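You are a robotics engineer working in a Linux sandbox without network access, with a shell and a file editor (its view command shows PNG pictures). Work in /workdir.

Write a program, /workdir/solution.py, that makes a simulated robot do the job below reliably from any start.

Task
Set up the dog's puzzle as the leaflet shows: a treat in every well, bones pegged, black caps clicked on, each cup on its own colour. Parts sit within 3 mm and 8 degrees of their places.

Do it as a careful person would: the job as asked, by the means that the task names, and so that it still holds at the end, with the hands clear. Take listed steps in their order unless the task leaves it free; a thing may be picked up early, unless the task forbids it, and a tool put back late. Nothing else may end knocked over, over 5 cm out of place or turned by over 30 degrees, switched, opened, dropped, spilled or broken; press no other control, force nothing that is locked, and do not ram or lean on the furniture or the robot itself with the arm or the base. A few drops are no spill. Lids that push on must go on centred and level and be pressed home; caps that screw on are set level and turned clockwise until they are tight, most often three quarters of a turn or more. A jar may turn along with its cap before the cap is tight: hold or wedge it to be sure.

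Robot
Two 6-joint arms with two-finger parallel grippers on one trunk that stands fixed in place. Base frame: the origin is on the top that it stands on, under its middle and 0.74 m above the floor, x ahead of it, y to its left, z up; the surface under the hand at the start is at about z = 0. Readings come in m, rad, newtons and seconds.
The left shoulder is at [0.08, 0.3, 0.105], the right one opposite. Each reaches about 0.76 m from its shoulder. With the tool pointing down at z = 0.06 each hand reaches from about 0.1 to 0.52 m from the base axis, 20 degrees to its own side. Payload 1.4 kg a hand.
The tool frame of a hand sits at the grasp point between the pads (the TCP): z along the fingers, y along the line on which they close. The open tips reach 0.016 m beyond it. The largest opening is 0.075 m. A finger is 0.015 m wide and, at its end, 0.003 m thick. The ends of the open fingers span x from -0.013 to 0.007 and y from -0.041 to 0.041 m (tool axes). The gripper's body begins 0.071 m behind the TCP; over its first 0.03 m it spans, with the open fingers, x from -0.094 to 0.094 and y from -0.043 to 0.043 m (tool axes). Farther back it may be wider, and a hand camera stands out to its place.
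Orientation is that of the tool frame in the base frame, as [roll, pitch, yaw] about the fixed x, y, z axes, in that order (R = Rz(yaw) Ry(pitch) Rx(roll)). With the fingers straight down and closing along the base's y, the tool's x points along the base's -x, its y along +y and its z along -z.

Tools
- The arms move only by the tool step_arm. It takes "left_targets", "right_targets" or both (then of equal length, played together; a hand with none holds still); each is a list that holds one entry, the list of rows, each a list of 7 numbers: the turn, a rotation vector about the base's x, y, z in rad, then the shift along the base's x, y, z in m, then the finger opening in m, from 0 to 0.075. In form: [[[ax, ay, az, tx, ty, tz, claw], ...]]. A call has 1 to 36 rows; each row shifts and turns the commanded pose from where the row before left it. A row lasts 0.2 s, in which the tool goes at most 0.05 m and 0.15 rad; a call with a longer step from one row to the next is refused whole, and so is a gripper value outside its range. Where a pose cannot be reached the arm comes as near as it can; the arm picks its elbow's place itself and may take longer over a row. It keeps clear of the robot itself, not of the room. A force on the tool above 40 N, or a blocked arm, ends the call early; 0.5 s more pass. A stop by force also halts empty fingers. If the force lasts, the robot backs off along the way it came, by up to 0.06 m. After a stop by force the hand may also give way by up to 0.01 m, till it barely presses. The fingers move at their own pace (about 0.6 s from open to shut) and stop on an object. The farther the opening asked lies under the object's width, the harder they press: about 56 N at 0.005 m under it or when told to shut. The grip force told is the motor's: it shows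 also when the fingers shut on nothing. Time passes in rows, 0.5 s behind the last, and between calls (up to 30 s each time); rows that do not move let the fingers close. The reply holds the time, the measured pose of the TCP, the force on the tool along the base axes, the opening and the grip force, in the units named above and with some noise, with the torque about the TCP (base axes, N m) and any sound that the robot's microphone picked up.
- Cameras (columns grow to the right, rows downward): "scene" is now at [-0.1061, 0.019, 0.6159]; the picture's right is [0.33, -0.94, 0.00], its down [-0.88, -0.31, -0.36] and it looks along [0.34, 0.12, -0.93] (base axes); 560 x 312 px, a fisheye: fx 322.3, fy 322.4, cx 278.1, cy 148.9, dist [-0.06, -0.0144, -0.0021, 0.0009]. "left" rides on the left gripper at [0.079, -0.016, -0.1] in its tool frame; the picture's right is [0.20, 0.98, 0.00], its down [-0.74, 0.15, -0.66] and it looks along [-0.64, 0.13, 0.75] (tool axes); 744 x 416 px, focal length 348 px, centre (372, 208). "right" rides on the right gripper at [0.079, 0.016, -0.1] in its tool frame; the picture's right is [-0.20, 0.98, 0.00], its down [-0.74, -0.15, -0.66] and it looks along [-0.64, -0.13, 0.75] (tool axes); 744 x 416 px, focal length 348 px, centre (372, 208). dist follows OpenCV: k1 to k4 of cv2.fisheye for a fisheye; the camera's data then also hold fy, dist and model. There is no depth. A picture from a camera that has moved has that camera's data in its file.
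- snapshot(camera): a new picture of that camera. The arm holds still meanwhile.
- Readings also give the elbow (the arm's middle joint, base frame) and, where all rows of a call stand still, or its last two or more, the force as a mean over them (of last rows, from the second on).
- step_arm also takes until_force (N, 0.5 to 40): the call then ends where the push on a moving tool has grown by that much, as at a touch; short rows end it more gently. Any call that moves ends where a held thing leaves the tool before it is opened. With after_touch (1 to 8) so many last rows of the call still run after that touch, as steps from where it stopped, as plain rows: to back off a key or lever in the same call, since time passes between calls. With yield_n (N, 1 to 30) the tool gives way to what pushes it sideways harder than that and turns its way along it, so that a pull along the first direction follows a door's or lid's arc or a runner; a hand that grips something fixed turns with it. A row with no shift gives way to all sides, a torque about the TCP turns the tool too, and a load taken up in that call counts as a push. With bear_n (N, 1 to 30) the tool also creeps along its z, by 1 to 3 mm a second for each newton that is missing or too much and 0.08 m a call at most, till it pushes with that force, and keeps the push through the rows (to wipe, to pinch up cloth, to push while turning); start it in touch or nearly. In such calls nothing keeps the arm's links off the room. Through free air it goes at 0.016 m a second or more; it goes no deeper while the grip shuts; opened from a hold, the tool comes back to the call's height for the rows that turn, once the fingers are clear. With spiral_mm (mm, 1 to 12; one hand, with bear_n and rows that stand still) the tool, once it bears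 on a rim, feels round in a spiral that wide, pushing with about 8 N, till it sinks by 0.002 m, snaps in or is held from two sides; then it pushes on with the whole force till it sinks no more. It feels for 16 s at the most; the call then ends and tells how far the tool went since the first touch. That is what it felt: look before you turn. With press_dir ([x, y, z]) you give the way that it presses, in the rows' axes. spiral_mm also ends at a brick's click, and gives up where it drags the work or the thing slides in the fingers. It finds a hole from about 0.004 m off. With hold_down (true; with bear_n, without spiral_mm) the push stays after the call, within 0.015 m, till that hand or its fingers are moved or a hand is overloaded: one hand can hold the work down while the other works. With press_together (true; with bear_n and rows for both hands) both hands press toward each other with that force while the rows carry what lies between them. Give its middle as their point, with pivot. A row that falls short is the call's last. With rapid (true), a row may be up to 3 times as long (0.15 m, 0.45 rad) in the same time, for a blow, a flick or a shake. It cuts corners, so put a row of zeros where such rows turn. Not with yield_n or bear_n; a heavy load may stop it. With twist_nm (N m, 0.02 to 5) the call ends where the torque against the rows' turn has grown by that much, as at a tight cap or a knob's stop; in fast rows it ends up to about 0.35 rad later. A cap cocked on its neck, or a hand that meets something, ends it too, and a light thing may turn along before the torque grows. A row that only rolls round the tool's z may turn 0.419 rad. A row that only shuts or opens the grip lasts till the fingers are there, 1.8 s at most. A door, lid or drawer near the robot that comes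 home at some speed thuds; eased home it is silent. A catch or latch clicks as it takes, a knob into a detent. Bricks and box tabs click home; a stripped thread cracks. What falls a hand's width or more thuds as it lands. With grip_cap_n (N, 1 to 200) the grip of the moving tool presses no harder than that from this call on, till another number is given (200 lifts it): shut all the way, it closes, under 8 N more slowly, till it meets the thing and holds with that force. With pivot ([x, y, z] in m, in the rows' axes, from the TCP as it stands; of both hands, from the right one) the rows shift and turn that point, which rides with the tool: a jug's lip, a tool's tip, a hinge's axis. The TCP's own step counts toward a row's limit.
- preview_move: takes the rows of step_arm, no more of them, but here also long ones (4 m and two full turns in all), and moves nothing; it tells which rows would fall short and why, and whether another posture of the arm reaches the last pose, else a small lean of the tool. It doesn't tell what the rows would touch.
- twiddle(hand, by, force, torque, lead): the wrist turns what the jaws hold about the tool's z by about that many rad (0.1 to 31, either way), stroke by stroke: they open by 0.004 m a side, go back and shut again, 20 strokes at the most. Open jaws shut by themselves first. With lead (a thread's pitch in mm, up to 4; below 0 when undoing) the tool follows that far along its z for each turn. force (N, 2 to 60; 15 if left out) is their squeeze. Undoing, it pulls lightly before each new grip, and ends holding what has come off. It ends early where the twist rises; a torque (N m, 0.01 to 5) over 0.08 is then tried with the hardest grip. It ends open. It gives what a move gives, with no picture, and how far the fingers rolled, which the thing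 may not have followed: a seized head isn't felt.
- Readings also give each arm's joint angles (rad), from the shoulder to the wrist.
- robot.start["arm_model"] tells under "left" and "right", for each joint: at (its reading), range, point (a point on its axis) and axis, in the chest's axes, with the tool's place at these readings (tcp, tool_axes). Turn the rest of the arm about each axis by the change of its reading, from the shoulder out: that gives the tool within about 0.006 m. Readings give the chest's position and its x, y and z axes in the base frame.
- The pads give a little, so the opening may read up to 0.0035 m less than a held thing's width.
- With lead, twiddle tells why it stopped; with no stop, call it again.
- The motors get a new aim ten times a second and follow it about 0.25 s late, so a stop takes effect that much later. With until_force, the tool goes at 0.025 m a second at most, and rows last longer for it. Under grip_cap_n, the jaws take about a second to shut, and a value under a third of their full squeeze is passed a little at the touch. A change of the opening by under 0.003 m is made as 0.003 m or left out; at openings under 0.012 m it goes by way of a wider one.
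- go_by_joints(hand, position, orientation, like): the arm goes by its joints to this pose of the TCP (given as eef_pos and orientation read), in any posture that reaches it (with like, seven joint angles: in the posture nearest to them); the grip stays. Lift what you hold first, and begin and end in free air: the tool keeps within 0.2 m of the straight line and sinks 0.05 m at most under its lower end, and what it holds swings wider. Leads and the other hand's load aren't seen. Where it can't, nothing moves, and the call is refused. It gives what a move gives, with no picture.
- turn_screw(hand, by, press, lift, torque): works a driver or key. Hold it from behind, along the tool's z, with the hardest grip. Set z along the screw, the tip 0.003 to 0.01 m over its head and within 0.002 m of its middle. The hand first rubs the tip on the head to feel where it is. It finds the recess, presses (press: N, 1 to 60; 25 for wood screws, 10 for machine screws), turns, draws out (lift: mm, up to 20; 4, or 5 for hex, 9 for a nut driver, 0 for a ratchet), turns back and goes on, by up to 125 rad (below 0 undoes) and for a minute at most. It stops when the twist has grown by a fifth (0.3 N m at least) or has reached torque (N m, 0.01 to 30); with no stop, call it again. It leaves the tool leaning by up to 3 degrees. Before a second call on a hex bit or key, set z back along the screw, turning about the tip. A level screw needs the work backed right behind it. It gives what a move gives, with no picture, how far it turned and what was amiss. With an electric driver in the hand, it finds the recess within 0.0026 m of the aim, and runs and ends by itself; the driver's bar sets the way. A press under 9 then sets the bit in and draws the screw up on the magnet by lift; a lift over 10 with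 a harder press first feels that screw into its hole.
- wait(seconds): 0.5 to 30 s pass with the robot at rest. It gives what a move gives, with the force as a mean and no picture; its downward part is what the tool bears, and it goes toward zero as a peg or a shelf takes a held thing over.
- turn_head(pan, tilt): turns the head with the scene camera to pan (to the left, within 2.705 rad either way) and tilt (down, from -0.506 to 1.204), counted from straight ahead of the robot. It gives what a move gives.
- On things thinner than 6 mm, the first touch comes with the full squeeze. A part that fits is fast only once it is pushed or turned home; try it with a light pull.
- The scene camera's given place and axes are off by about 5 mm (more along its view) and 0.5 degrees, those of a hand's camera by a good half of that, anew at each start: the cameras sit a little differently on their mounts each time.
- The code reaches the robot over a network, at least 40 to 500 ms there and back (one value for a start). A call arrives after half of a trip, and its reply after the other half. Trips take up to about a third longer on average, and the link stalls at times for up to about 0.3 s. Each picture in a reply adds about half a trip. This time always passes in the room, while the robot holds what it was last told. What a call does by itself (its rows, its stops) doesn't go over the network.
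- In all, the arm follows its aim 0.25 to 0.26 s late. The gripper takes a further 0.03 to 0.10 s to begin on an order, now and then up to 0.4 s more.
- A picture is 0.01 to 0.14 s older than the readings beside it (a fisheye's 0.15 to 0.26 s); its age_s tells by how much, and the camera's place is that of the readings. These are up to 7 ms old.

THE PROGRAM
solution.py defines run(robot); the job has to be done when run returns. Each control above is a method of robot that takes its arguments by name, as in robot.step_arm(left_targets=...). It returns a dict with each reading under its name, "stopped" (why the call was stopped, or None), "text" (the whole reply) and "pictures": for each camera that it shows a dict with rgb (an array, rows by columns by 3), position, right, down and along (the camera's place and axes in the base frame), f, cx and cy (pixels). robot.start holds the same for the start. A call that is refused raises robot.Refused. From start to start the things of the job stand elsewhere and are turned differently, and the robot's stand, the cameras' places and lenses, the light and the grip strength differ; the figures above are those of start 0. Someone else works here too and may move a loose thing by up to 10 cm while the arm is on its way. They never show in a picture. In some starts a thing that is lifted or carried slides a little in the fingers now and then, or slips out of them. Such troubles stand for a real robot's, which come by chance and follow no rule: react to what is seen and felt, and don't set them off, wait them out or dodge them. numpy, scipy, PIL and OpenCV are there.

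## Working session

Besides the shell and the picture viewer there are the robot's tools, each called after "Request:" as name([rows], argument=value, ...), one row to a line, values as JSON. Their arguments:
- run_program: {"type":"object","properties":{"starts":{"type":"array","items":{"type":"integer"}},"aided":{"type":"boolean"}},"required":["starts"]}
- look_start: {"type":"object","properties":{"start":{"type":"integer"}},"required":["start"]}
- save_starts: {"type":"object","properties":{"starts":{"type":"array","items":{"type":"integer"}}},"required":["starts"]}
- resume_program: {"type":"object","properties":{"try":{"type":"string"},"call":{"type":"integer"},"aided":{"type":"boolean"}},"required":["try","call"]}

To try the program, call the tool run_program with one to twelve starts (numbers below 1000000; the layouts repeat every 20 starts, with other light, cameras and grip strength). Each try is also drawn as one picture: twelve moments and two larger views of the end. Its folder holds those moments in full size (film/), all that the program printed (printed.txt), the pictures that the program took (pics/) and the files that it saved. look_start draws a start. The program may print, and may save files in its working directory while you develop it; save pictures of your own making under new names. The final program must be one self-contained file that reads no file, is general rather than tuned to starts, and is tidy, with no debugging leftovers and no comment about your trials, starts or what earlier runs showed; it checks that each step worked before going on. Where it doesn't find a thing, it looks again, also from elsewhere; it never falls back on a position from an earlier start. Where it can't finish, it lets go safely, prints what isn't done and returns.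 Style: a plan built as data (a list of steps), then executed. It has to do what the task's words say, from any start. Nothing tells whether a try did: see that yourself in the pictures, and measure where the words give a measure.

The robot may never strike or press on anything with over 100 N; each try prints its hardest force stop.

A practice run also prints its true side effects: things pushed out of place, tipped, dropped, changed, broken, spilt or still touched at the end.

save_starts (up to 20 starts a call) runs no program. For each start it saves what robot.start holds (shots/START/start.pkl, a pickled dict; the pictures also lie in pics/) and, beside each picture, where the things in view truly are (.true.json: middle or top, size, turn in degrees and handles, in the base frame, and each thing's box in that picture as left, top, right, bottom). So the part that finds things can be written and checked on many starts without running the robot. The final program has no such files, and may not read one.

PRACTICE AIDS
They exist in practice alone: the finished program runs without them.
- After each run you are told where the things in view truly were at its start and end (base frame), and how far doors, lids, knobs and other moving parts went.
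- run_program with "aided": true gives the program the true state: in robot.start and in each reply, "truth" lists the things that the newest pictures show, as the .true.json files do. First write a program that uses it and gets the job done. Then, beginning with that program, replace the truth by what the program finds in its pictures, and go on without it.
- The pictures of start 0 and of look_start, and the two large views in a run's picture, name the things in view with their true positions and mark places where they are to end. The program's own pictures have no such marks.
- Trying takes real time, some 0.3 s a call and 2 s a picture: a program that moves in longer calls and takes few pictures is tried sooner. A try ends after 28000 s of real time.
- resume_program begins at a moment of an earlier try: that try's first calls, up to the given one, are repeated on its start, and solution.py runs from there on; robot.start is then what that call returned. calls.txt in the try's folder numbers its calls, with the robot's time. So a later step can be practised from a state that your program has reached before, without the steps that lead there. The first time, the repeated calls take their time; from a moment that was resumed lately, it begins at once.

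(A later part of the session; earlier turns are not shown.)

```bash
cd /workdir && ls && wc -l src/* && cat build.sh && cat src/a_geometry.py src/b_vision.py
```

```text
X.pkl
__pycache__
bfit.py
build.sh
bund.py
cam.py
core.py
crop.py
dev.py
dim2.py
dims.py
ed.py
err.py
err2.py
ffit.py
harness.py
jd.py
k0.py
k1.py
kin.py
kv.py
mont.py
pics
runs
shots
show.py
solution.py
src
start0
surv.py
surv2.py
sv.py
t.py
t2.py
tab.py
v
x_close.py
x_survey.py
  192 src/a_geometry.py
  313 src/b_vision.py
  136 src/bb_shapes.py
  211 src/c_arm.py
  346 src/d_survey.py
   71 src/e_room.py
  195 src/f_moves.py
  377 src/g_job.py
 1841 total
#!/bin/bash
cd /workdir; cat $(LC_ALL=C ls src/*.py) > core.py
"""Sets up the dog's puzzle in the leaflet's order: treats, bones, caps, pegs, cups.

The head camera tells roughly where things are. The hand cameras then fit each thing's outline,
and every look at the board also calibrates that arm. Lengths are in m, angles in rad, and a
pose is a pair (position, rotation matrix) in the base frame.
"""
from copy import copy
from dataclasses import dataclass, field
from itertools import permutations, product

import cv2
import numpy as np
from scipy.ndimage import binary_erosion
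from scipy.spatial.transform import Rotation

# ---------------------------------------------------------------------------------- geometry

def log(*a): pass  #D
def keep(*a, **k): pass  #D
X, Y, Z = np.eye(3)
ORIGIN = np.zeros(3), np.eye(3)


def turn(vector):
    return Rotation.from_rotvec(vector).as_matrix()


def turn_of(matrix):
    return Rotation.from_matrix(matrix).as_rotvec()


def about_x(a):
    c, s = np.cos(a), np.sin(a)
    return np.array([[1, 0, 0], [0, c, -s], [0, s, c]])


def about_y(a):
    c, s = np.cos(a), np.sin(a)
    return np.array([[c, 0, s], [0, 1, 0], [-s, 0, c]])


def about_z(a):
    c, s = np.cos(a), np.sin(a)
    return np.array([[c, -s, 0], [s, c, 0], [0, 0, 1]])


def norm(v):
    return np.linalg.norm(v, axis=-1)


def dot(a, b):
    return (a * b).sum(-1)


def unit(v):
    return v / (norm(v)[..., None] + 1e-12)


def wrap(a):
    return (a + np.pi) % (2 * np.pi) - np.pi


def heading(v):
    return np.arctan2(v[1], v[0])


def level(a):
    """Level unit vectors with the headings a."""
    return np.stack([np.cos(a), np.sin(a), np.zeros_like(a)], -1)


def angle_between(a, b):
    return np.arccos(np.clip(unit(a) @ unit(b), -1, 1))


def swing(a, b):
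    """The least rotation that takes direction a to direction b."""
    axis = np.cross(a, b)
    return turn((unit(axis) if norm(axis) > 1e-9 else X) * angle_between(a, b))


def chain(a, b):
    return a[0] + a[1] @ b[0], a[1] @ b[1]


def inverse(a):
    return -a[1].T @ a[0], a[1].T


def carry(pose, points):
    return np.asarray(points) @ pose[1].T + pose[0]


def shifted(pose, by):
    return pose[0] + by, pose[1]


def nudged(pose, step):
    return pose[0] + step[:3], turn(step[3:]) @ pose[1]


def difference(a, b):
    return np.concatenate([a[0] - b[0], turn_of(a[1] @ b[1].T)])


def axes_along(up):
    """The axes whose z points along up and whose y is level."""
    return about_z(heading(up)) @ about_y(angle_between(up, Z))


def tool_axes(yaw, lean=0.0):
    """Fingers down, the camera facing along yaw; a lean points the fingers the way it faces."""
    return about_z(yaw) @ about_y(np.pi - lean)


# -------------------------------------------------------------------------------- kinematics

SIDE = {"left": 1.0, "right": -1.0}
UPPER_ARM, FOREARM, ELBOW_BEND, WRIST = 0.264, np.hypot(0.245, 0.06), np.arctan2(0.06, 0.245), 0.074
WRIST_TO_TCP = np.array([0.044, 0.0, 0.1663])
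JOINT_LOW = np.array([-2.583, -1.536, ELBOW_BEND + 0.15, -1.536, 0.035, -2.059])
JOINT_HIGH = np.array([3.019, 2.059, 3.054, 1.536, 3.107, 2.059])
FULL_GAP = 0.075
TIP = 0.0165
PAD = np.array([-0.002, 0.0, TIP - 0.005])


def arm_base(hand):
    return np.array([0.06, 0.3 * SIDE[hand], 0.105])


def links(hand, q):
    """The tool's pose, and a point on and the direction of each joint's axis."""
    s = SIDE[hand]
    base = arm_base(hand)
    r1 = about_z(-s * q[0])
    shoulder = base + 0.02 * r1[:, 0]
    elbow = shoulder + UPPER_ARM * (r1 @ about_y(q[1]))[:, 2]
    r3 = r1 @ about_y(q[1] + q[2] - np.pi / 2)
    wrist = elbow + r3 @ [0.245, 0.0, 0.06]
    r4 = r3 @ about_y(q[3])
    palm = wrist + WRIST * r4[:, 0]
    axes = r4 @ about_z(s * (q[4] - np.pi / 2)) @ about_x(-s * q[5]) @ about_y(np.pi / 2)
    points = np.array([base, shoulder, elbow, wrist, palm, palm])
    directions = np.array([-s * Z, r1[:, 1], r1[:, 1], r1[:, 1], s * r4[:, 2], -s * axes[:, 2]])
    return (palm + axes @ WRIST_TO_TCP, axes), points, directions


def forward(hand, q):
    return links(hand, q)[0]


def solve_joints(hand, pose):
    """The joint angles for a tool pose (or an array of them), elbow up; NaN where the arm is too short."""
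    s = SIDE[hand]
    x, y, z = np.moveaxis(pose[0] - pose[1] @ WRIST_TO_TCP - arm_base(hand), -1, 0)
    bearing = np.arctan2(y, x)
    (y_out, y_across, y_up), (z_out, z_across, z_up) = (
        (dot(axis, level(bearing)), dot(axis, level(bearing + np.pi / 2)), axis[..., 2])
        for axis in (pose[1][..., 1], pose[1][..., 2]))
    pitch, side = np.arctan2(-z_up, z_out), np.arcsin(np.clip(z_across, -1, 1))
    out, up = np.hypot(x, y) - 0.02 - WRIST * np.cos(pitch), z + WRIST * np.sin(pitch)
    cosine = (out**2 + up**2 - UPPER_ARM**2 - FOREARM**2) / (2 * UPPER_ARM * FOREARM)
    fold = np.arccos(np.where(np.abs(cosine) < 1, cosine, np.nan))
    q2 = np.arctan2(out, up) - np.arctan2(FOREARM * np.sin(fold), UPPER_ARM + FOREARM * cosine)
    q3 = fold + ELBOW_BEND
    roll = np.arctan2(y_out * np.sin(pitch) + y_up * np.cos(pitch),
                      y_across * np.cos(side) + (y_up * np.sin(pitch) - y_out * np.cos(pitch)) * np.sin(side))
    return np.stack([-s * bearing, q2, q3, pitch - q2 - q3 + np.pi / 2, np.pi / 2 + s * side, -s * roll], -1)


def joint_margins(q):
    return np.nan_to_num(np.minimum(q - JOINT_LOW, JOINT_HIGH - q), nan=-1.0)


def jacobian(hand, q, point=np.zeros(3)):
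    """Shift of a point of the tool and turn of the tool, per joint."""
    pose, points, directions = links(hand, q)
    return np.vstack([np.cross(directions, carry(pose, point) - points).T, directions.T])


def gravity_torques(hand, q):
    pose, points, directions = links(hand, q)
    masses = [((points[1] + points[2]) / 2, 1.2, 2), ((points[2] + points[3]) / 2, 1.0, 3),
              (points[4], 0.7, 4), (points[4] + pose[1] @ [0.01, 0.0, 0.07], 0.6, 6)]
    torques = np.zeros(6)
    for centre, kg, n in masses:
        lever = centre - points[:n]
        torques[:n] += 9.81 * kg * (lever[:, 0] * directions[:n, 1] - lever[:, 1] * directions[:n, 0])
    return torques


# ------------------------------------------------------------------------ pictures and colours

# name: (middle hue, hue half-width, saturation range, brightness range)
COLOURS = {
    "blue": (211, 18, (0.22, 1.1), (0.10, 1.1)),
    "green": (128, 28, (0.28, 1.1), (0.08, 1.1)),
    "red": (1, 15, (0.33, 1.1), (0.12, 1.1)),
    "yellow": (50, 9, (0.36, 1.1), (0.12, 1.1)),
    "purple": (272, 26, (0.22, 1.1), (0.10, 1.1)),
    "orange": (24, 9, (0.62, 1.1), (0.15, 1.1)),
    "tan": (38, 9, (0.30, 0.90), (0.12, 1.1)),
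    "marrow": (6, 18, (0.30, 1.1), (0.08, 0.70)),
    "white": (0, 999, (-1, 0.22), (0.42, 1.1)),
    "black": (0, 999, (-1, 0.30), (-1, 0.36)),
    "grey": (0, 999, (-1, 0.28), (-1, 0.52)),
    "dark": (0, 999, (-1, 1.1), (-1, 0.42)),
    "warm": (32, 18, (0.2, 1.1), (0.12, 1.1)),
    "wood": (30, 11, (0.16, 0.72), (0.12, 1.1)),
    "mat": (0, 999, (-1, 0.25), (0.14, 0.62)),
    "any": (0, 999, (-1, 1.1), (-1, 1.1)),
}
COLOUR_INDEX = {name: i for i, name in enumerate(COLOURS)}
COLOUR_TABLE = np.array([[h, w, *s, *v] for h, w, s, v in COLOURS.values()], np.float32)
BRIGHTER = np.array([{"white": 1, "black": -1}.get(name, 0) for name in COLOURS])


def to_hsv(rgb):
    return cv2.cvtColor(np.float32(rgb).reshape(1, -1, 3) / 255, cv2.COLOR_RGB2HSV).reshape(rgb.shape)


def likeness(hsv, colour):
    """How well colours match a named colour (or an array of colour numbers), from 0 to 1."""
    row = COLOUR_TABLE[COLOUR_INDEX[colour] if isinstance(colour, str) else colour]
    hue, width, s_low, s_high, v_low, v_high = np.moveaxis(row, -1, 0)
    h, s, v = np.moveaxis(hsv, -1, 0)
    inside = np.minimum.reduce([(width - np.abs((h - hue + 180) % 360 - 180)) / 6, (s - s_low) / 0.1,
                                (s_high - s) / 0.1, (v - v_low) / 0.1, (v_high - v) / 0.1])
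    return np.clip(inside + 0.5, 0, 1)


def sample(image, pixels):
    flat = np.float32(pixels).reshape(-1, pixels.shape[-2], 2)
    values = cv2.remap(image, flat, None, cv2.INTER_LINEAR, borderMode=cv2.BORDER_REPLICATE)
    return values.reshape(pixels.shape[:-1] + image.shape[2:])


class View:
    """A picture, the pose of its camera, and a mask of the pixels that the robot hides."""

    def __init__(self, picture, pose=None):
        self.rgb = cv2.GaussianBlur(np.float32(picture["rgb"]), (0, 0), 0.6)
        self.hsv = to_hsv(self.rgb)
        axes = np.array([picture["right"], picture["down"], picture["along"]]).T
        self.pose = pose or (np.array(picture["position"]), turn(turn_of(axes)))
        self.focal = np.array([picture["f"], picture.get("fy", picture["f"])])
        self.centre = np.array([picture["cx"], picture["cy"]]) - 0.5
        self.fisheye = [*picture["dist"][::-1], 1.0] if "dist" in picture else None
        self.hidden = np.zeros(self.rgb.shape[:2], np.uint8)

    def project(self, points):
        local = (np.asarray(points) - self.pose[0]) @ self.pose[1]
        if self.fisheye is None:
            scale = 1 / np.maximum(local[..., 2], 0.005)
        else:
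            radius = norm(local[..., :2]) + 1e-9
            angle = np.minimum(np.arctan2(radius, local[..., 2]), 1.5)
            scale = angle * np.polyval(self.fisheye, angle**2) / radius
        return local[..., :2] * scale[..., None] * self.focal + self.centre

    def on_plane(self, pixels, height):
        """Where the rays through pixels meet a level plane."""
        flat = (np.asarray(pixels, float) - self.centre) / self.focal
        if self.fisheye is not None:
            angle = radius = norm(flat) + 1e-9
            for _ in range(8):
                angle = radius / np.polyval(self.fisheye, angle**2)
            flat = flat * (np.tan(angle) / radius)[..., None]
        rays = np.concatenate([flat, np.ones_like(flat[..., :1])], -1) @ self.pose[1].T
        return self.pose[0] + rays * (height - self.pose[0][2]) / np.minimum(rays[..., 2:], -0.05)

    def seen_from(self, pose):
        """A copy with another pose and a mask of its own."""
        other = copy(self)
        other.pose, other.hidden = pose, self.hidden.copy()
        return other

    def hide(self, points, margin=0):
        """Masks the hull of the points."""
        hull = cv2.convexHull(np.int32(np.clip(self.project(points), -5000, 5000).round()))
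        cv2.fillConvexPoly(self.hidden, hull, 1)
        if margin:
            cv2.polylines(self.hidden, [hull], True, 1, 2 * margin)

    def shows(self, pixels, border=4):
        size = np.array(self.hidden.shape[::-1])
        column, row = np.moveaxis(np.clip(pixels.round(), 0, size - 1).astype(int), -1, 0)
        return ((pixels >= border) & (pixels < size - border)).all(-1) & (self.hidden[row, column] == 0)


# ------------------------------------------------------------------------------ outline fitting

def edge(points, tangents, outward, inner, outer="any"):
    """Outline samples: point, tangent, outward direction, and the colours inside and outside."""
    columns = np.broadcast_arrays(points, tangents, outward)
    colours = np.tile([COLOUR_INDEX[inner], COLOUR_INDEX[outer]], (len(points), 1))
    return np.hstack([*columns, colours])


def line(a, b, outward, count, inner, outer="any"):
    a, b = np.array(a, float), np.array(b, float)
    points = a + np.outer((np.arange(count) + 0.5) / count, b - a)
    return edge(points, unit(b - a), np.array(outward, float), inner, outer)


def circle(centre, radius, count, inner, outer="any"):
    outward = level((np.arange(count) + 0.5) * 2 * np.pi / count)
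    return edge(np.array(centre) + radius * outward, np.cross(Z, outward), outward, inner, outer)


def behind_column(points, eye, foot, radius, height):
    """Which points an upright cylinder hides from the eye."""
    rays = eye - points
    offset = points[:, :2] - foot[:2]
    a, b = (rays[:, :2] ** 2).sum(1) + 1e-12, (rays[:, :2] * offset).sum(1)
    root = b**2 - a * ((offset**2).sum(1) - radius**2)
    half = np.sqrt(np.maximum(root, 0))
    enter, leave = np.maximum((-b - half) / a, 0), (-b + half) / a
    return ((root > 0) & (leave > 0) & (points[:, 2] + enter * rays[:, 2] < foot[2] + height)
            & (points[:, 2] + leave * rays[:, 2] > foot[2]))


def cast(view, outline, pose):
    """The samples of an outline that a view shows: points, pixels, outward normals, colours."""
    samples = outline(carry(inverse(pose), view.pose[0]))
    points = carry(pose, samples[:, :3])
    pixels = view.project(points)
    along, out = (view.project(points + 1e-4 * samples[:, i:i + 3] @ pose[1].T) - pixels for i in (3, 6))
    normals = unit(along[:, ::-1] * [1, -1])
    normals *= np.where((normals * out).sum(1) < 0, -1, 1)[:, None]
    seen = view.shows(pixels)
    return points[seen], pixels[seen], normals[seen], samples[seen, 9:].astype(int)


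def edge_strength(before, after, inside, outside, colours):
    """Colour step between two sides of an edge, and how well the sides have the right colours."""
    inner, outer = colours[:, :1], colours[:, 1:]
    contrast = np.clip(BRIGHTER[inner] * np.log((inside[..., 2] + 0.02) / (outside[..., 2] + 0.02)) / 0.3, -0.5, 1)
    unlike = 1 - 0.6 * likeness(outside, inner) * (1 - contrast)
    beyond = np.where(outer == COLOUR_INDEX["any"], unlike, likeness(outside, outer))
    return norm(after - before), likeness(inside, inner) * beyond


def find_edges(view, pixels, normals, colours, reach):
    """How far along its normal each sample's edge lies, and how clear it is (0 to 1)."""
    offsets = np.arange(-reach - 3.5, reach + 3.6, 0.5)
    rgb = sample(view.rgb, pixels[:, None] + normals[:, None] * offsets[:, None])
    hsv = to_hsv(rgb)
    step, match = edge_strength(rgb[:, 3:-7], rgb[:, 7:-3], hsv[:, :-10], hsv[:, 10:], colours)
    offsets = offsets[5:-5]
    peak = np.zeros(step.shape, bool)
    peak[:, 1:-1] = (step[:, 1:-1] >= step[:, :-2]) & (step[:, 1:-1] > step[:, 2:])
    clear = peak * match * step**2 / (step**2 + 14.0**2)
    best = np.clip((clear * step**0.3 * np.exp(-0.5 * (offsets / reach) ** 2)).argmax(1), 2, len(offsets) - 3)
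    rows = np.arange(len(best))
    a, b, c = (step[rows, best + i] for i in (-2, 0, 2))
    fine = np.clip((a - c) / (2 * np.minimum(a - 2 * b + c, -1e-6)), -1, 1)
    return offsets[best] + fine, clear[rows, best]


@dataclass
class Fit:
    pose: tuple
    score: float = 0.0
    count: int = 0
    information: np.ndarray = None


def spread(*sigmas):
    """The information matrix of independent errors."""
    return np.diag(1 / np.array(sigmas, float) ** 2)


def fit_outline(views, outline, pose, information, reaches, prior=None):
    """Moves a pose till the outline lies on the edges in the views, held loosely to a prior."""
    prior = prior or pose
    fit = Fit(pose)
    for reach in reaches:
        rows, offsets, clear = [], [], []
        for view in views:
            points, pixels, normals, colours = cast(view, outline, pose)
            if len(points):
                offset, clarity = find_edges(view, pixels, normals, colours, reach)
                slope = np.stack([((view.project(points + 1e-5 * a) - pixels) * normals).sum(1) / 1e-5
                                  for a in (X, Y, Z)], 1)
                rows.append(np.hstack([slope, np.cross(points - pose[0], slope)]))
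                offsets.append(offset)
                clear.append(clarity)
        if sum(map(len, rows)) < 10:
            return Fit(pose)
        rows, offsets, clear = np.vstack(rows), np.concatenate(offsets), np.concatenate(clear)
        step = np.zeros(6)
        for width in (reach / 2, reach / 3, reach / 4):
            weights = clear / (1 + ((offsets - rows @ step) / width) ** 2) / max(1.0, reach / 3) ** 2
            seen = (rows.T * weights) @ rows
            step = np.linalg.solve(seen + information,
                                   (rows.T * weights) @ offsets - information @ difference(pose, prior))
        pose = nudged(pose, step)
        agree = clear * np.exp(-0.5 * ((offsets - rows @ step) / 0.8) ** 2)
        fit = Fit(pose, agree.mean(), len(agree), seen)
    return fit


def camera_seen(view, fit, truth):
    """The camera's true pose and its covariance, from the fit of a thing whose pose is known."""
    camera = chain(truth, chain(inverse(fit.pose), view.pose))
    lever = np.eye(6)
    lever[:3, 3:] = np.cross(np.eye(3), camera[0] - truth[0]).T
    return camera, lever @ np.linalg.inv(fit.information + np.eye(6)) @ lever.T


def search_shifts(view, outline, pose, span, stride=2.0):
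    """Scores the outline at shifts within span pixels; gives the shifts and their scores."""
    _, pixels, normals, colours = cast(view, outline, pose)
    steps = np.arange(-span, span + 0.1, stride)
    shifts = np.stack(np.meshgrid(steps, steps), -1).reshape(-1, 2)
    if len(pixels) < 10:
        return shifts, np.zeros(len(shifts))
    thin = slice(None, None, 1 + len(pixels) // 160)
    depth = np.clip(norm(pixels.std(0)) / 5, 1.3, 2.5)
    pixels, normals, colours = pixels[thin, None] + shifts, normals[thin, None], colours[thin]
    before, after = (sample(view.rgb, pixels + side * normals) for side in (-depth, depth))
    step, match = edge_strength(before, after, to_hsv(before), to_hsv(after), colours)
    seen = view.shows(pixels)
    return shifts, (seen * match * step**2 / (step**2 + 25.0**2)).sum(0) / (0.7 * seen.sum(0) + 0.3 * len(seen))


# ------------------------------------------------------------------------- the board and the hand

MAT_TOP, BOARD_TOP = 0.009, 0.039
BOARD_HALF = np.array([0.09, 0.14])
RINGS = [np.array([-0.052, y, 0.0]) for y in (0.102, 0.034, -0.034, -0.102)]
POSTS = [np.array([0.052, y, 0.0]) for y in (0.068, -0.068)]
BONE_WELLS = [post + Y * side for post in POSTS for side in (0.036, -0.036)]
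PEG_HOLES = [post - X * 0.032 for post in POSTS]
RING_RADIUS, COLLAR_RADIUS, COLLAR_BORE, COLLAR_HEIGHT = 0.026, 0.0175, 0.01315, 0.0074
WELL_RADIUS, HOLE_RADIUS, CHAMFER = 0.01258, 0.00435, 0.00125
POST_RADIUS, POST_HEIGHT = 0.0051, 0.036
CUP_COLOURS = ("purple", "yellow", "red", "green")


def board_outline(ring_colours):
    def outline(eye):
        parts = []
        for ring, colour in zip(RINGS, ring_colours):
            rim = circle(ring + Z * 0.0001, RING_RADIUS, 48, colour, "blue")
            parts.append(rim[~behind_column(rim[:, :3], eye, ring, COLLAR_RADIUS + 0.001, COLLAR_HEIGHT + 0.001)])
        for centre, radius, count in [(c, WELL_RADIUS, 32) for c in BONE_WELLS] + [(c, HOLE_RADIUS, 16) for c in PEG_HOLES]:
            rim = circle(centre, radius, count, "dark", "blue")
            rays = eye - rim[:, :3]
            near = (rays * rim[:, 6:9]).sum(1) > rays[:, 2]
            rim[:, :3] += CHAMFER * np.where(near[:, None], rim[:, 6:9], -Z)
            parts.append(rim)
        for post in POSTS:
            for side in (-1, 1):
                out = level(heading(eye - post) + side * np.arccos(min(POST_RADIUS / norm((eye - post)[:2]), 1)))
                foot = post + POST_RADIUS * out
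                parts.append(line(foot + Z * 0.002, foot + Z * (POST_HEIGHT - 0.003), out, 14, "white"))
        corners = [np.append(BOARD_HALF * signs, 0) for signs in ((1, 1), (-1, 1), (-1, -1), (1, -1))]
        for a, b in zip(corners, corners[1:] + corners[:1]):
            parts.append(line(a, b, np.cross(b - a, Z), 40, "blue"))
        return np.vstack(parts)
    return outline


# Corners of a finger in the tool frame; y counts outward from its pad.
PAD_TIP_NEAR, PAD_TIP_FAR = np.array([0.0052, 0.0005, TIP]), np.array([-0.0079, 0.0005, TIP])
PAD_ROOT_NEAR, PAD_ROOT_FAR = np.array([0.0052, 0.0005, -0.0395]), np.array([-0.0478, 0.0005, -0.0395])
BACK_TIP, BACK_KINK = np.array([0.0052, 0.0033, TIP]), np.array([0.0067, 0.0073, -0.0129])
BACK_ROOT, BACK_HEEL = np.array([0.0067, 0.0225, -0.0495]), np.array([0.0067, 0.026, -0.07])
CAMERA_MOUNT = {"left": (np.array([0.079, -0.016, -0.1]), turn([-0.5996, -0.488, 1.3036])),
                "right": (np.array([0.079, 0.016, -0.1]), turn([-0.5147, -0.6322, 1.6899]))}


def on_finger(points, side, gap):
    return (np.array(points) + Y * gap / 2) * [1, side, 1]


def finger_outline(gap):
    def outline(eye):
        parts = []
        for side in (1, -1):
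            edges = [(BACK_TIP, BACK_KINK, Y, 12), (BACK_KINK, BACK_ROOT, Y, 20), (PAD_TIP_NEAR, BACK_TIP, Z, 3)]
            if side * eye[1] < gap / 2 - 0.002:
                edges += [(PAD_TIP_FAR, PAD_ROOT_FAR, -X, 24), (PAD_TIP_FAR, PAD_TIP_NEAR, Z, 6)]
            else:
                edges += [(PAD_TIP_NEAR, PAD_ROOT_NEAR, -Y, 24)]
            for a, b, outward, count in edges:
                trim = unit(b - a) * 0.001 + (b - a) * 0.05
                a, b = on_finger([a + trim, b - trim - (b - a) * 0.08 * (count > 12)], side, gap)
                parts.append(line(a, b, outward * [1, side, 1], count, "grey"))
        return np.vstack(parts)
    return outline


def hide_fingers(view, pose, gap):
    far_kink = BACK_KINK * [0, 1, 1] - X * 0.025
    end = [PAD_TIP_NEAR, PAD_TIP_FAR, BACK_TIP, BACK_KINK, far_kink, PAD_ROOT_NEAR, PAD_ROOT_FAR]
    root = [BACK_KINK, far_kink, BACK_ROOT, BACK_HEEL, PAD_ROOT_FAR, PAD_ROOT_NEAR - Z * 0.04]
    for side, piece in product((1, -1), (end, root)):
        view.hide(carry(pose, on_finger(piece, side, gap)), margin=2)
    view.hide(carry(pose, list(product((0.007, -0.06), (-0.06, 0.06), (-0.06, -0.09)))), margin=2)
```

```bash
cd /workdir && cat src/bb_shapes.py src/c_arm.py
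```

```text
# ----------------------------------------------------------------------------------- the parts

class Shape:
    """A solid made of lofts (stacks of closed rings), with round marks on its faces."""
    VOXEL = 0.0005
    STRIDES = np.array([0.0015, 0.003, 0.005, 0.008, 0.012, 0.017, 0.023, 0.03])

    def __init__(self, colour, lofts, marks=(), spacing=0.0014):
        self.colour = colour
        self.corners = np.vstack([loft.reshape(-1, 3) for loft in lofts])
        self.low, self.high = self.corners.min(0), self.corners.max(0)
        edges = [part for loft in lofts for part in self.loft_edges(loft, spacing)]
        for centre, radius, inner in marks:
            facing = np.tile(Z * np.sign(centre[2] - self.low[2] - 0.001), (24, 1))
            edges.append(np.hstack([circle(centre, radius, 24, inner, colour), facing, -facing]))
        self.edges = np.vstack(edges)
        self.crease = np.abs((self.edges[:, 11:14] * self.edges[:, 14:]).sum(1)) < 0.3
        self.solid = np.zeros(self.voxel(self.high)[::-1] + 2, np.uint8)
        for loft, layer in product(lofts, range(len(self.solid))):
            z, heights = self.low[2] + (layer - 1) * self.VOXEL, loft[:, 0, 2]
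            if heights[0] <= z <= heights[-1]:
                ring = np.array([np.interp(z, heights, v) for v in loft.reshape(len(loft), -1).T]).reshape(-1, 3)
                cv2.fillPoly(self.solid[layer], [np.int32(self.voxel(ring)[:, :2])], 1)
        self.solid = binary_erosion(self.solid, iterations=2)

    def voxel(self, points):
        return np.round((points - self.low) / self.VOXEL).astype(int) + 1

    def loft_edges(self, loft, spacing):
        ahead = np.roll(loft, -1, 1)
        sides = unit(np.cross(ahead[:-1] - loft[:-1], loft[1:] - loft[:-1]))
        faces = np.concatenate([[0 * loft[0] - Z], sides, [0 * loft[0] + Z]])
        for edges in ((loft, ahead, faces[:-1], faces[1:]), (loft[:-1], loft[1:], np.roll(sides, 1, 1), sides)):
            starts, ends, a, b = (v.reshape(-1, 3) for v in edges)
            counts = np.diff(np.round(np.cumsum(norm(ends - starts)) / spacing), prepend=0).astype(int)
            i = np.repeat(np.arange(len(counts)), counts)
            parts = np.concatenate([(np.arange(n) + 0.5) / n for n in counts])[:, None]
            samples = edge(starts[i] + (ends - starts)[i] * parts, unit(ends - starts)[i], unit(a + b)[i], self.colour)
            yield np.hstack([samples, a[i], b[i]])

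    def __call__(self, eye):
        """The outline as seen from an eye: silhouettes, sharp creases and marks."""
        rays = eye - self.edges[:, :3]
        a, b = (rays * self.edges[:, 11:14]).sum(1) > 0, (rays * self.edges[:, 14:]).sum(1) > 0
        chosen = (a != b) | (a & self.crease)
        samples = self.edges[chosen, :11]
        samples[(a & b)[chosen], 10] = COLOUR_INDEX[self.colour]
        cells = self.voxel(samples[:, None, :3] + unit(rays[chosen])[:, None] * self.STRIDES[:, None])
        x, y, z = np.moveaxis(np.clip(cells, 0, np.array(self.solid.shape[::-1]) - 1), -1, 0)
        return samples[~self.solid[z, y, x].any(1)]


def turned(*profile, facets=40):
    """The loft of a round solid from its (radius, height) profile in mm."""
    return np.array([r * level(np.arange(facets) * 2 * np.pi / facets) + Z * z for r, z in profile]) / 1000


def bone_plate(half_width=15.35, lobe=(10.0, 48.7, 12.0), tab=(42.4, 10.6), thickness=7.0):
    across, along, radius = lobe
    arc = np.linspace(-np.arccos((half_width - across) / radius), np.arccos(-across / radius), 22)
    quarter = [across, along, 0] + radius * level(arc)
    half = np.vstack([quarter, quarter[-2::-1] * [-1, 1, 1], [[-half_width, tab[1], 0], [-tab[0], tab[1], 0]]])
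    ring = np.vstack([half, half[::-1] * [1, -1, 1]])
    return np.array([ring - Z * 12, ring + Z * (thickness - 12)]) / 1000


@dataclass(eq=False)
class Kind:
    """A kind of part. Its frame sits in the middle of its height, with z up its axis."""
    name: str
    shape: Shape
    width: float            # across the place where it is gripped
    floor: float            # how far down its axis the fingertips go, gripping from above
    waist: float            # where on its axis it is gripped from the side
    squeeze: float          # N
    bulk: list              # drums that hold it (centre, radius, half height), the gripped one first
    round: bool = True
    reversible: bool = False

    @property
    def half(self):
        return self.shape.high[2]


TAB_HOLE = np.array([-0.032, 0.0, -0.005])
TREAT = Kind("treat", Shape("tan", [turned((9.8, -9), (11, -7.8), (11, 7.8), (9.8, 9))],
                            [(Z * z, 0.006, "marrow") for z in (-0.009, 0.009)]),
             0.022, -0.003, 0.0, 6.0, [(Z * 0, 0.011, 0.009)], reversible=True)
BONE = Kind("bone", Shape("white", [bone_plate(), turned((11.9, -5), (11.9, 12))],
                          [(Z * 0.012, 0.0053, "dark"), (TAB_HOLE, 0.0044, "dark")]),
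            0.024, -0.002, 0.004, 25.0,
            [(Z * 0.0035, 0.012, 0.0085), (TAB_HOLE - Z * 0.0035, 0.014, 0.0035)]
            + [(Y * y - Z * 0.0085, 0.023 if abs(y) > 0.04 else 0.018, 0.0035) for y in (-0.047, -0.02, 0, 0.02, 0.047)],
            round=False)
CAP = Kind("cap", Shape("black", [turned((10.7, -9), (11.5, -8.2), (11.5, 7), (10.9, 8.4), (9.5, 9))],
                        [(Z * -0.009, 0.0052, "black")]),
           0.023, -0.005, 0.0, 40.0, [(Z * 0, 0.0115, 0.009)])
PEG = Kind("peg", Shape("orange", [turned((3.2, -19), (3.8, -18.4), (3.8, -2), (6.8, -1.99), (8.9, 0.2), (8.9, 15.9),
                                          (8, 18.1), (5.8, 19))]),
           0.018, 0.003, 0.008, 25.0, [(Z * 0.008, 0.009, 0.011), (Z * -0.011, 0.004, 0.008)])
CUPS = {colour: Kind(f"{colour} cup", Shape(colour, [turned((22, -21), (21.6, -10.3), (18.2, -3.2), (16.1, 19.5), (14.8, 21), facets=56)]),
                     0.035, 0.003, 0.009, 12.0, [(Z * 0.009, 0.018, 0.012), (Z * -0.012, 0.022, 0.009)])
        for colour in CUP_COLOURS}
KIT = {TREAT: 8, BONE: 2, CAP: 2, PEG: 2, **{cup: 1 for cup in CUPS.values()}}


@dataclass(eq=False)
class Part:
    kind: Kind
    pose: tuple
    score: float = 0.0
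    doubt: float = 0.008    # how far off the pose may be

    @property
    def tilt(self):
        return angle_between(self.pose[1][:, 2], Z)

    def columns(self):
        """Upright columns (x, y, radius, top, firmness) that hold the part. A spot that may be a shadow isn't firm."""
        firm = self.doubt < 0.006 or self.score > 0.5 and self.kind not in (TREAT, CAP)
        up, flat = abs(np.cos(self.tilt)), np.sin(self.tilt)
        return [[*centre[:2], min(radius + half * flat, np.hypot(radius, half)) + self.doubt / 2,
                 centre[2] + half * up + radius * flat, firm]
                for middle, radius, half in self.kind.bulk for centre in [carry(self.pose, middle)]]


def resting(kind, place, axes):
    """The pose of a part that has these axes and whose lowest point is at the place's height."""
    return place - Z * (kind.shape.corners @ axes[2]).min(), axes


def lying(kind, yaw):
    """The axes of a part on its side, with its top toward yaw."""
    return about_z(yaw) @ about_y(np.pi / 2 - {PEG: 0.33}.get(kind, 0.0) + 0.11 * (kind in CUPS.values()))


# ----------------------------------------------------------------------------------- the arms

class Trouble(Exception):
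    """A step went wrong in a way that another look and another try may mend."""


class Calibration:
    """Where an arm's tool truly is, from its readings.

    The unknowns are the joints' zero errors, their sag under gravity, their slack, the hand
    camera's mount, and how far the board lies from where it is taken to be.
    """
    ZERO, SAG, SLACK, MOUNT, STAND = slice(0, 6), slice(6, 12), slice(12, 18), slice(18, 24), slice(24, 27)
    USUAL = np.concatenate([np.zeros(6), [0, 0.0012, 0.003, 0.008, 0.012, 0],
                            [0.004, 0.0012, 0.0008, 0.0007, 0.0022, 0.0007], np.zeros(9)])
    PRIOR = spread(*[0.03] * 6, 1e-5, 0.001, 0.003, 0.008, 0.015, 0.005, *[0.0007] * 6,
                   *[0.003] * 3, *[0.005] * 3, 0.008, 0.008, 0.0008)
    SCATTER = np.diag([0.0004] * 3 + [0.0015] * 3) ** 2

    def __init__(self, hand):
        self.hand = hand
        self.values = self.USUAL.copy()
        self.information = self.PRIOR
        self.sightings = []
        self.mount_seen = []

    @property
    def mount(self):
        return nudged(CAMERA_MOUNT[self.hand], self.values[self.MOUNT])

    def joint_errors(self, q, slack):
        v = self.values
        return v[self.ZERO] + v[self.SAG] * gravity_torques(self.hand, q) + v[self.SLACK] * slack

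    def tool(self, q, slack):
        return shifted(forward(self.hand, q + self.joint_errors(q, slack)), self.values[self.STAND])

    def joints(self, pose, slack=0.0):
        """The readings at which the tool truly has this pose."""
        q = solve_joints(self.hand, shifted(pose, -self.values[self.STAND]))
        return q - self.joint_errors(q, slack)

    def slopes(self, q, slack):
        """How the camera's pose changes with each unknown."""
        by_joint = jacobian(self.hand, q, self.mount[0])
        return np.hstack([by_joint, by_joint * gravity_torques(self.hand, q), by_joint * slack,
                          np.kron(np.eye(2), self.tool(q, slack)[1]), np.eye(6, 3)])

    def update(self):
        for _ in range(3):
            lhs, rhs = self.PRIOR.copy(), self.PRIOR @ (self.USUAL - self.values)
            for mount, doubt in self.mount_seen:
                weight = np.linalg.inv(doubt)
                lhs[self.MOUNT, self.MOUNT] += weight
                rhs[self.MOUNT] += weight @ difference(mount, self.mount)
            for q, slack, camera, doubt in self.sightings:
                miss = difference(camera, chain(self.tool(q, slack), self.mount))
                rows, weight = self.slopes(q, slack), np.linalg.inv(doubt + self.SCATTER)
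                weight /= (1 + miss @ weight @ miss / 40) ** (len(self.sightings) > 5)
                lhs += rows.T @ weight @ rows
                rhs += rows.T @ weight @ miss
            self.values = self.values + np.linalg.solve(lhs, rhs)
            self.information = lhs


class Arm:
    """Moves one arm to true poses. Friction leaves each joint behind its aim, so the aim leads."""
    LIMIT_MARGIN = 0.04

    def __init__(self, robot, hand):
        self.robot, self.hand = robot, hand
        self.calibration = Calibration(hand)
        self.lead = np.array([[-0.009, -0.017, -0.019, -0.010, -0.010, -0.011],
                              [0.009, 0.013, 0.010, 0.010, 0.010, 0.011]])
        self.slack = np.zeros(6)
        self.opening = FULL_GAP
        self.held = None
        self.read(robot.start)
        self.aim = self.q.copy()

    def read(self, reply):
        axes = Rotation.from_euler("xyz", reply[f"{self.hand}_orientation"]).as_matrix()
        q = solve_joints(self.hand, (np.array(reply[f"{self.hand}_eef_pos"]), axes))
        self.q = np.delete(reply[f"{self.hand}_joint angles"], 2) if np.isnan(q).any() else q
        self.gap = reply[f"{self.hand}_finger_gap"]
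        self.force = np.array(reply[f"{self.hand}_force"])
        self.reply = reply

    @property
    def pose(self):
        return self.calibration.tool(self.q, self.slack)

    def joints(self, pose, spare=0.0):
        """The readings for a true pose, or None where it is out of reach."""
        q = self.calibration.joints(pose)
        return q if joint_margins(q).min() > self.LIMIT_MARGIN + spare else None

    def take_up_slack(self, change):
        self.slack = np.clip(self.slack - change / Calibration.USUAL[Calibration.SLACK], -1, 1)

    def send(self, aims, rest=2, **options):
        """Plays joint aims, one a row, and then rests for some rows."""
        poses = [forward(self.hand, q) for q in [self.aim, *aims]]
        rows = []
        for a, b in zip(poses, poses[1:]):
            step = difference(b, a)
            pieces = int(np.ceil(max(norm(step[:3]) / 0.048, norm(step[3:]) / 0.145, 1e-9)))
            rows += [[*step[3:] / pieces, *step[:3] / pieces, self.opening]] * pieces
        rows += [[0.0] * 6 + [self.opening]] * rest
        for first in range(0, len(rows), 36):
            call = [[float(v) for v in row] for row in rows[first:first + 36]]
            self.read(self.robot.step_arm(**{f"{self.hand}_targets": [call]}, **options))
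            if self.reply["stopped"] or "out of reach" in self.reply["text"]:
                self.aim = self.q.copy()
                raise Trouble(f"the {self.hand} arm stopped: {self.reply['stopped'] or 'out of reach'}")
        self.aim = np.array(aims[-1]) if len(aims) else self.aim

    def follow(self, path):
        """Goes through joint readings, one a row, and leaves each aim where friction holds the joint best."""
        start, aim, at, aims = self.q, self.aim, self.q, []
        sense, travel = np.zeros(6), np.zeros(6)
        needed = np.ptp([start, *path], axis=0) > 0.0015
        for q in path:
            moves = needed & (np.abs(q - at) > 0.0008)
            new_sense = np.where(moves, np.sign(q - at), sense)
            travel = np.where(new_sense == sense, travel, 0) + moves * np.abs(q - at)
            sense = new_sense
            lead = np.where(sense > 0, self.lead[1], self.lead[0])
            if not aims:
                aims.append(np.where(moves, at + 0.7 * lead, aim))
            aim = np.where(moves, q + lead, aim)
            self.take_up_slack(moves * (q - at))
            at = np.where(moves, q, at)
            aims.append(aim)
        self.send(aims + [aim] * 4 + [at + self.lead.mean(0)], rest=0)
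        for j in np.flatnonzero(travel > 0.0008):
            side = int(sense[j] > 0)
            lead = np.clip((aim[j] - self.q[j]) * sense[j], 0.002, 0.032) * sense[j]
            self.lead[side, j] += 0.6 * (lead - self.lead[side, j])

    def sweep(self, stops):
        """Goes by its joints through the stops, easing in and out."""
        stops = np.array([self.q, *stops])
        lengths = [max(norm(difference(forward(self.hand, a), forward(self.hand, b))[:3]) / 0.035,
                       np.abs(a - b).max() / 0.11, 1e-3) for a, b in zip(stops, stops[1:])]
        marks = np.concatenate([[0], np.cumsum(lengths)])
        count = int(np.ceil(marks[-1])) + 2
        pace = np.minimum(np.minimum(np.arange(count) + 0.7, np.arange(count)[::-1] + 0.4), 2)
        at = np.cumsum(pace) / pace.sum() * marks[-1]
        self.follow(np.stack([np.interp(at, marks, stops[:, j]) for j in range(6)], 1))

    def slide(self, pose, pace=0.008):
        """Goes in a straight line to a true pose, at pace metres a row."""
        start = self.pose
        step = difference(pose, start)
        count = int(np.ceil(max(norm(step[:3]) / pace, norm(step[3:]) / 0.08, 1e-9)))
        path, at, slack = [], self.q, self.slack
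        for part in np.arange(1, count + 1) / count:
            between = nudged(start, step * part)
            q = self.calibration.joints(between, slack)
            if joint_margins(q).min() < 0.02:
                raise Trouble(f"a pose is out of the {self.hand} arm's reach")
            new_slack = np.where(np.abs(q - at) > 0.0008, -np.sign(q - at), slack)
            at = q - self.calibration.values[Calibration.SLACK] * (new_slack - slack)
            slack = new_slack
            path.append(at)
        self.follow(path)

    def settle(self, pose, point=PAD, within=0.0005):
        """Slides to a true pose, and trims the joints that best bring a point of the tool home."""
        weights = np.array([1, 1, 0.6, 0.07, 0.07, 0.05])
        if norm(difference(pose, self.pose) * weights) > 0.002:
            self.slide(pose)
        for _ in range(5):
            miss = difference(chain(pose, (point, np.eye(3))), chain(self.pose, (point, np.eye(3)))) * weights
            log('   settle', miss[:3] / weights[:3] * 1000, np.degrees(miss[3:] / weights[3:]))  #D
            slopes, options = jacobian(self.hand, self.q, point) * weights[:, None], []
            for chosen in np.array(list(product((0, 1), repeat=6))):
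                change = np.linalg.lstsq(slopes * chosen, miss, rcond=1e-3)[0]
                play = (self.slack + np.sign(change)) * self.calibration.values[Calibration.SLACK] * chosen
                scatter = norm(slopes.T) * chosen * (0.0016 + 0.2 * np.abs(play) + 0.1 * np.abs(change))
                options.append((norm(np.append(miss - slopes @ change, scatter)), change + play))
            left, change = min(options, key=lambda option: option[0])
            if norm(miss) < within or left > 0.9 * norm(miss):
                return
            slack, q = self.slack, self.q
            self.follow([self.q + change])
            self.slack = slack
            self.take_up_slack(np.where(np.abs(change) > 0.0015, self.q - q, 0))

    def set_fingers(self, opening, rest=2, **options):
        self.opening = float(np.clip(opening, 0, FULL_GAP))
        self.send([], rest, **options)

    def look(self):
        picture = self.robot.snapshot(camera=self.hand)["pictures"][self.hand]
        view = View(picture, chain(self.pose, self.calibration.mount))
        hide_fingers(view, self.pose, self.gap)
        return view

    def fit_mount(self, view):
        """Learns the camera's mount from where the empty fingers show in a view."""
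        own = copy(view)
        own.pose, own.hidden = self.calibration.mount, np.zeros_like(view.hidden)
        fit = fit_outline([own], finger_outline(self.gap), ORIGIN, spread(*[0.004] * 3, *[0.005] * 3), (12, 8, 5, 3, 2))
        if fit.score > 0.35:
            self.calibration.mount_seen.append(camera_seen(own, fit, ORIGIN))
            self.calibration.update()
        return fit
```

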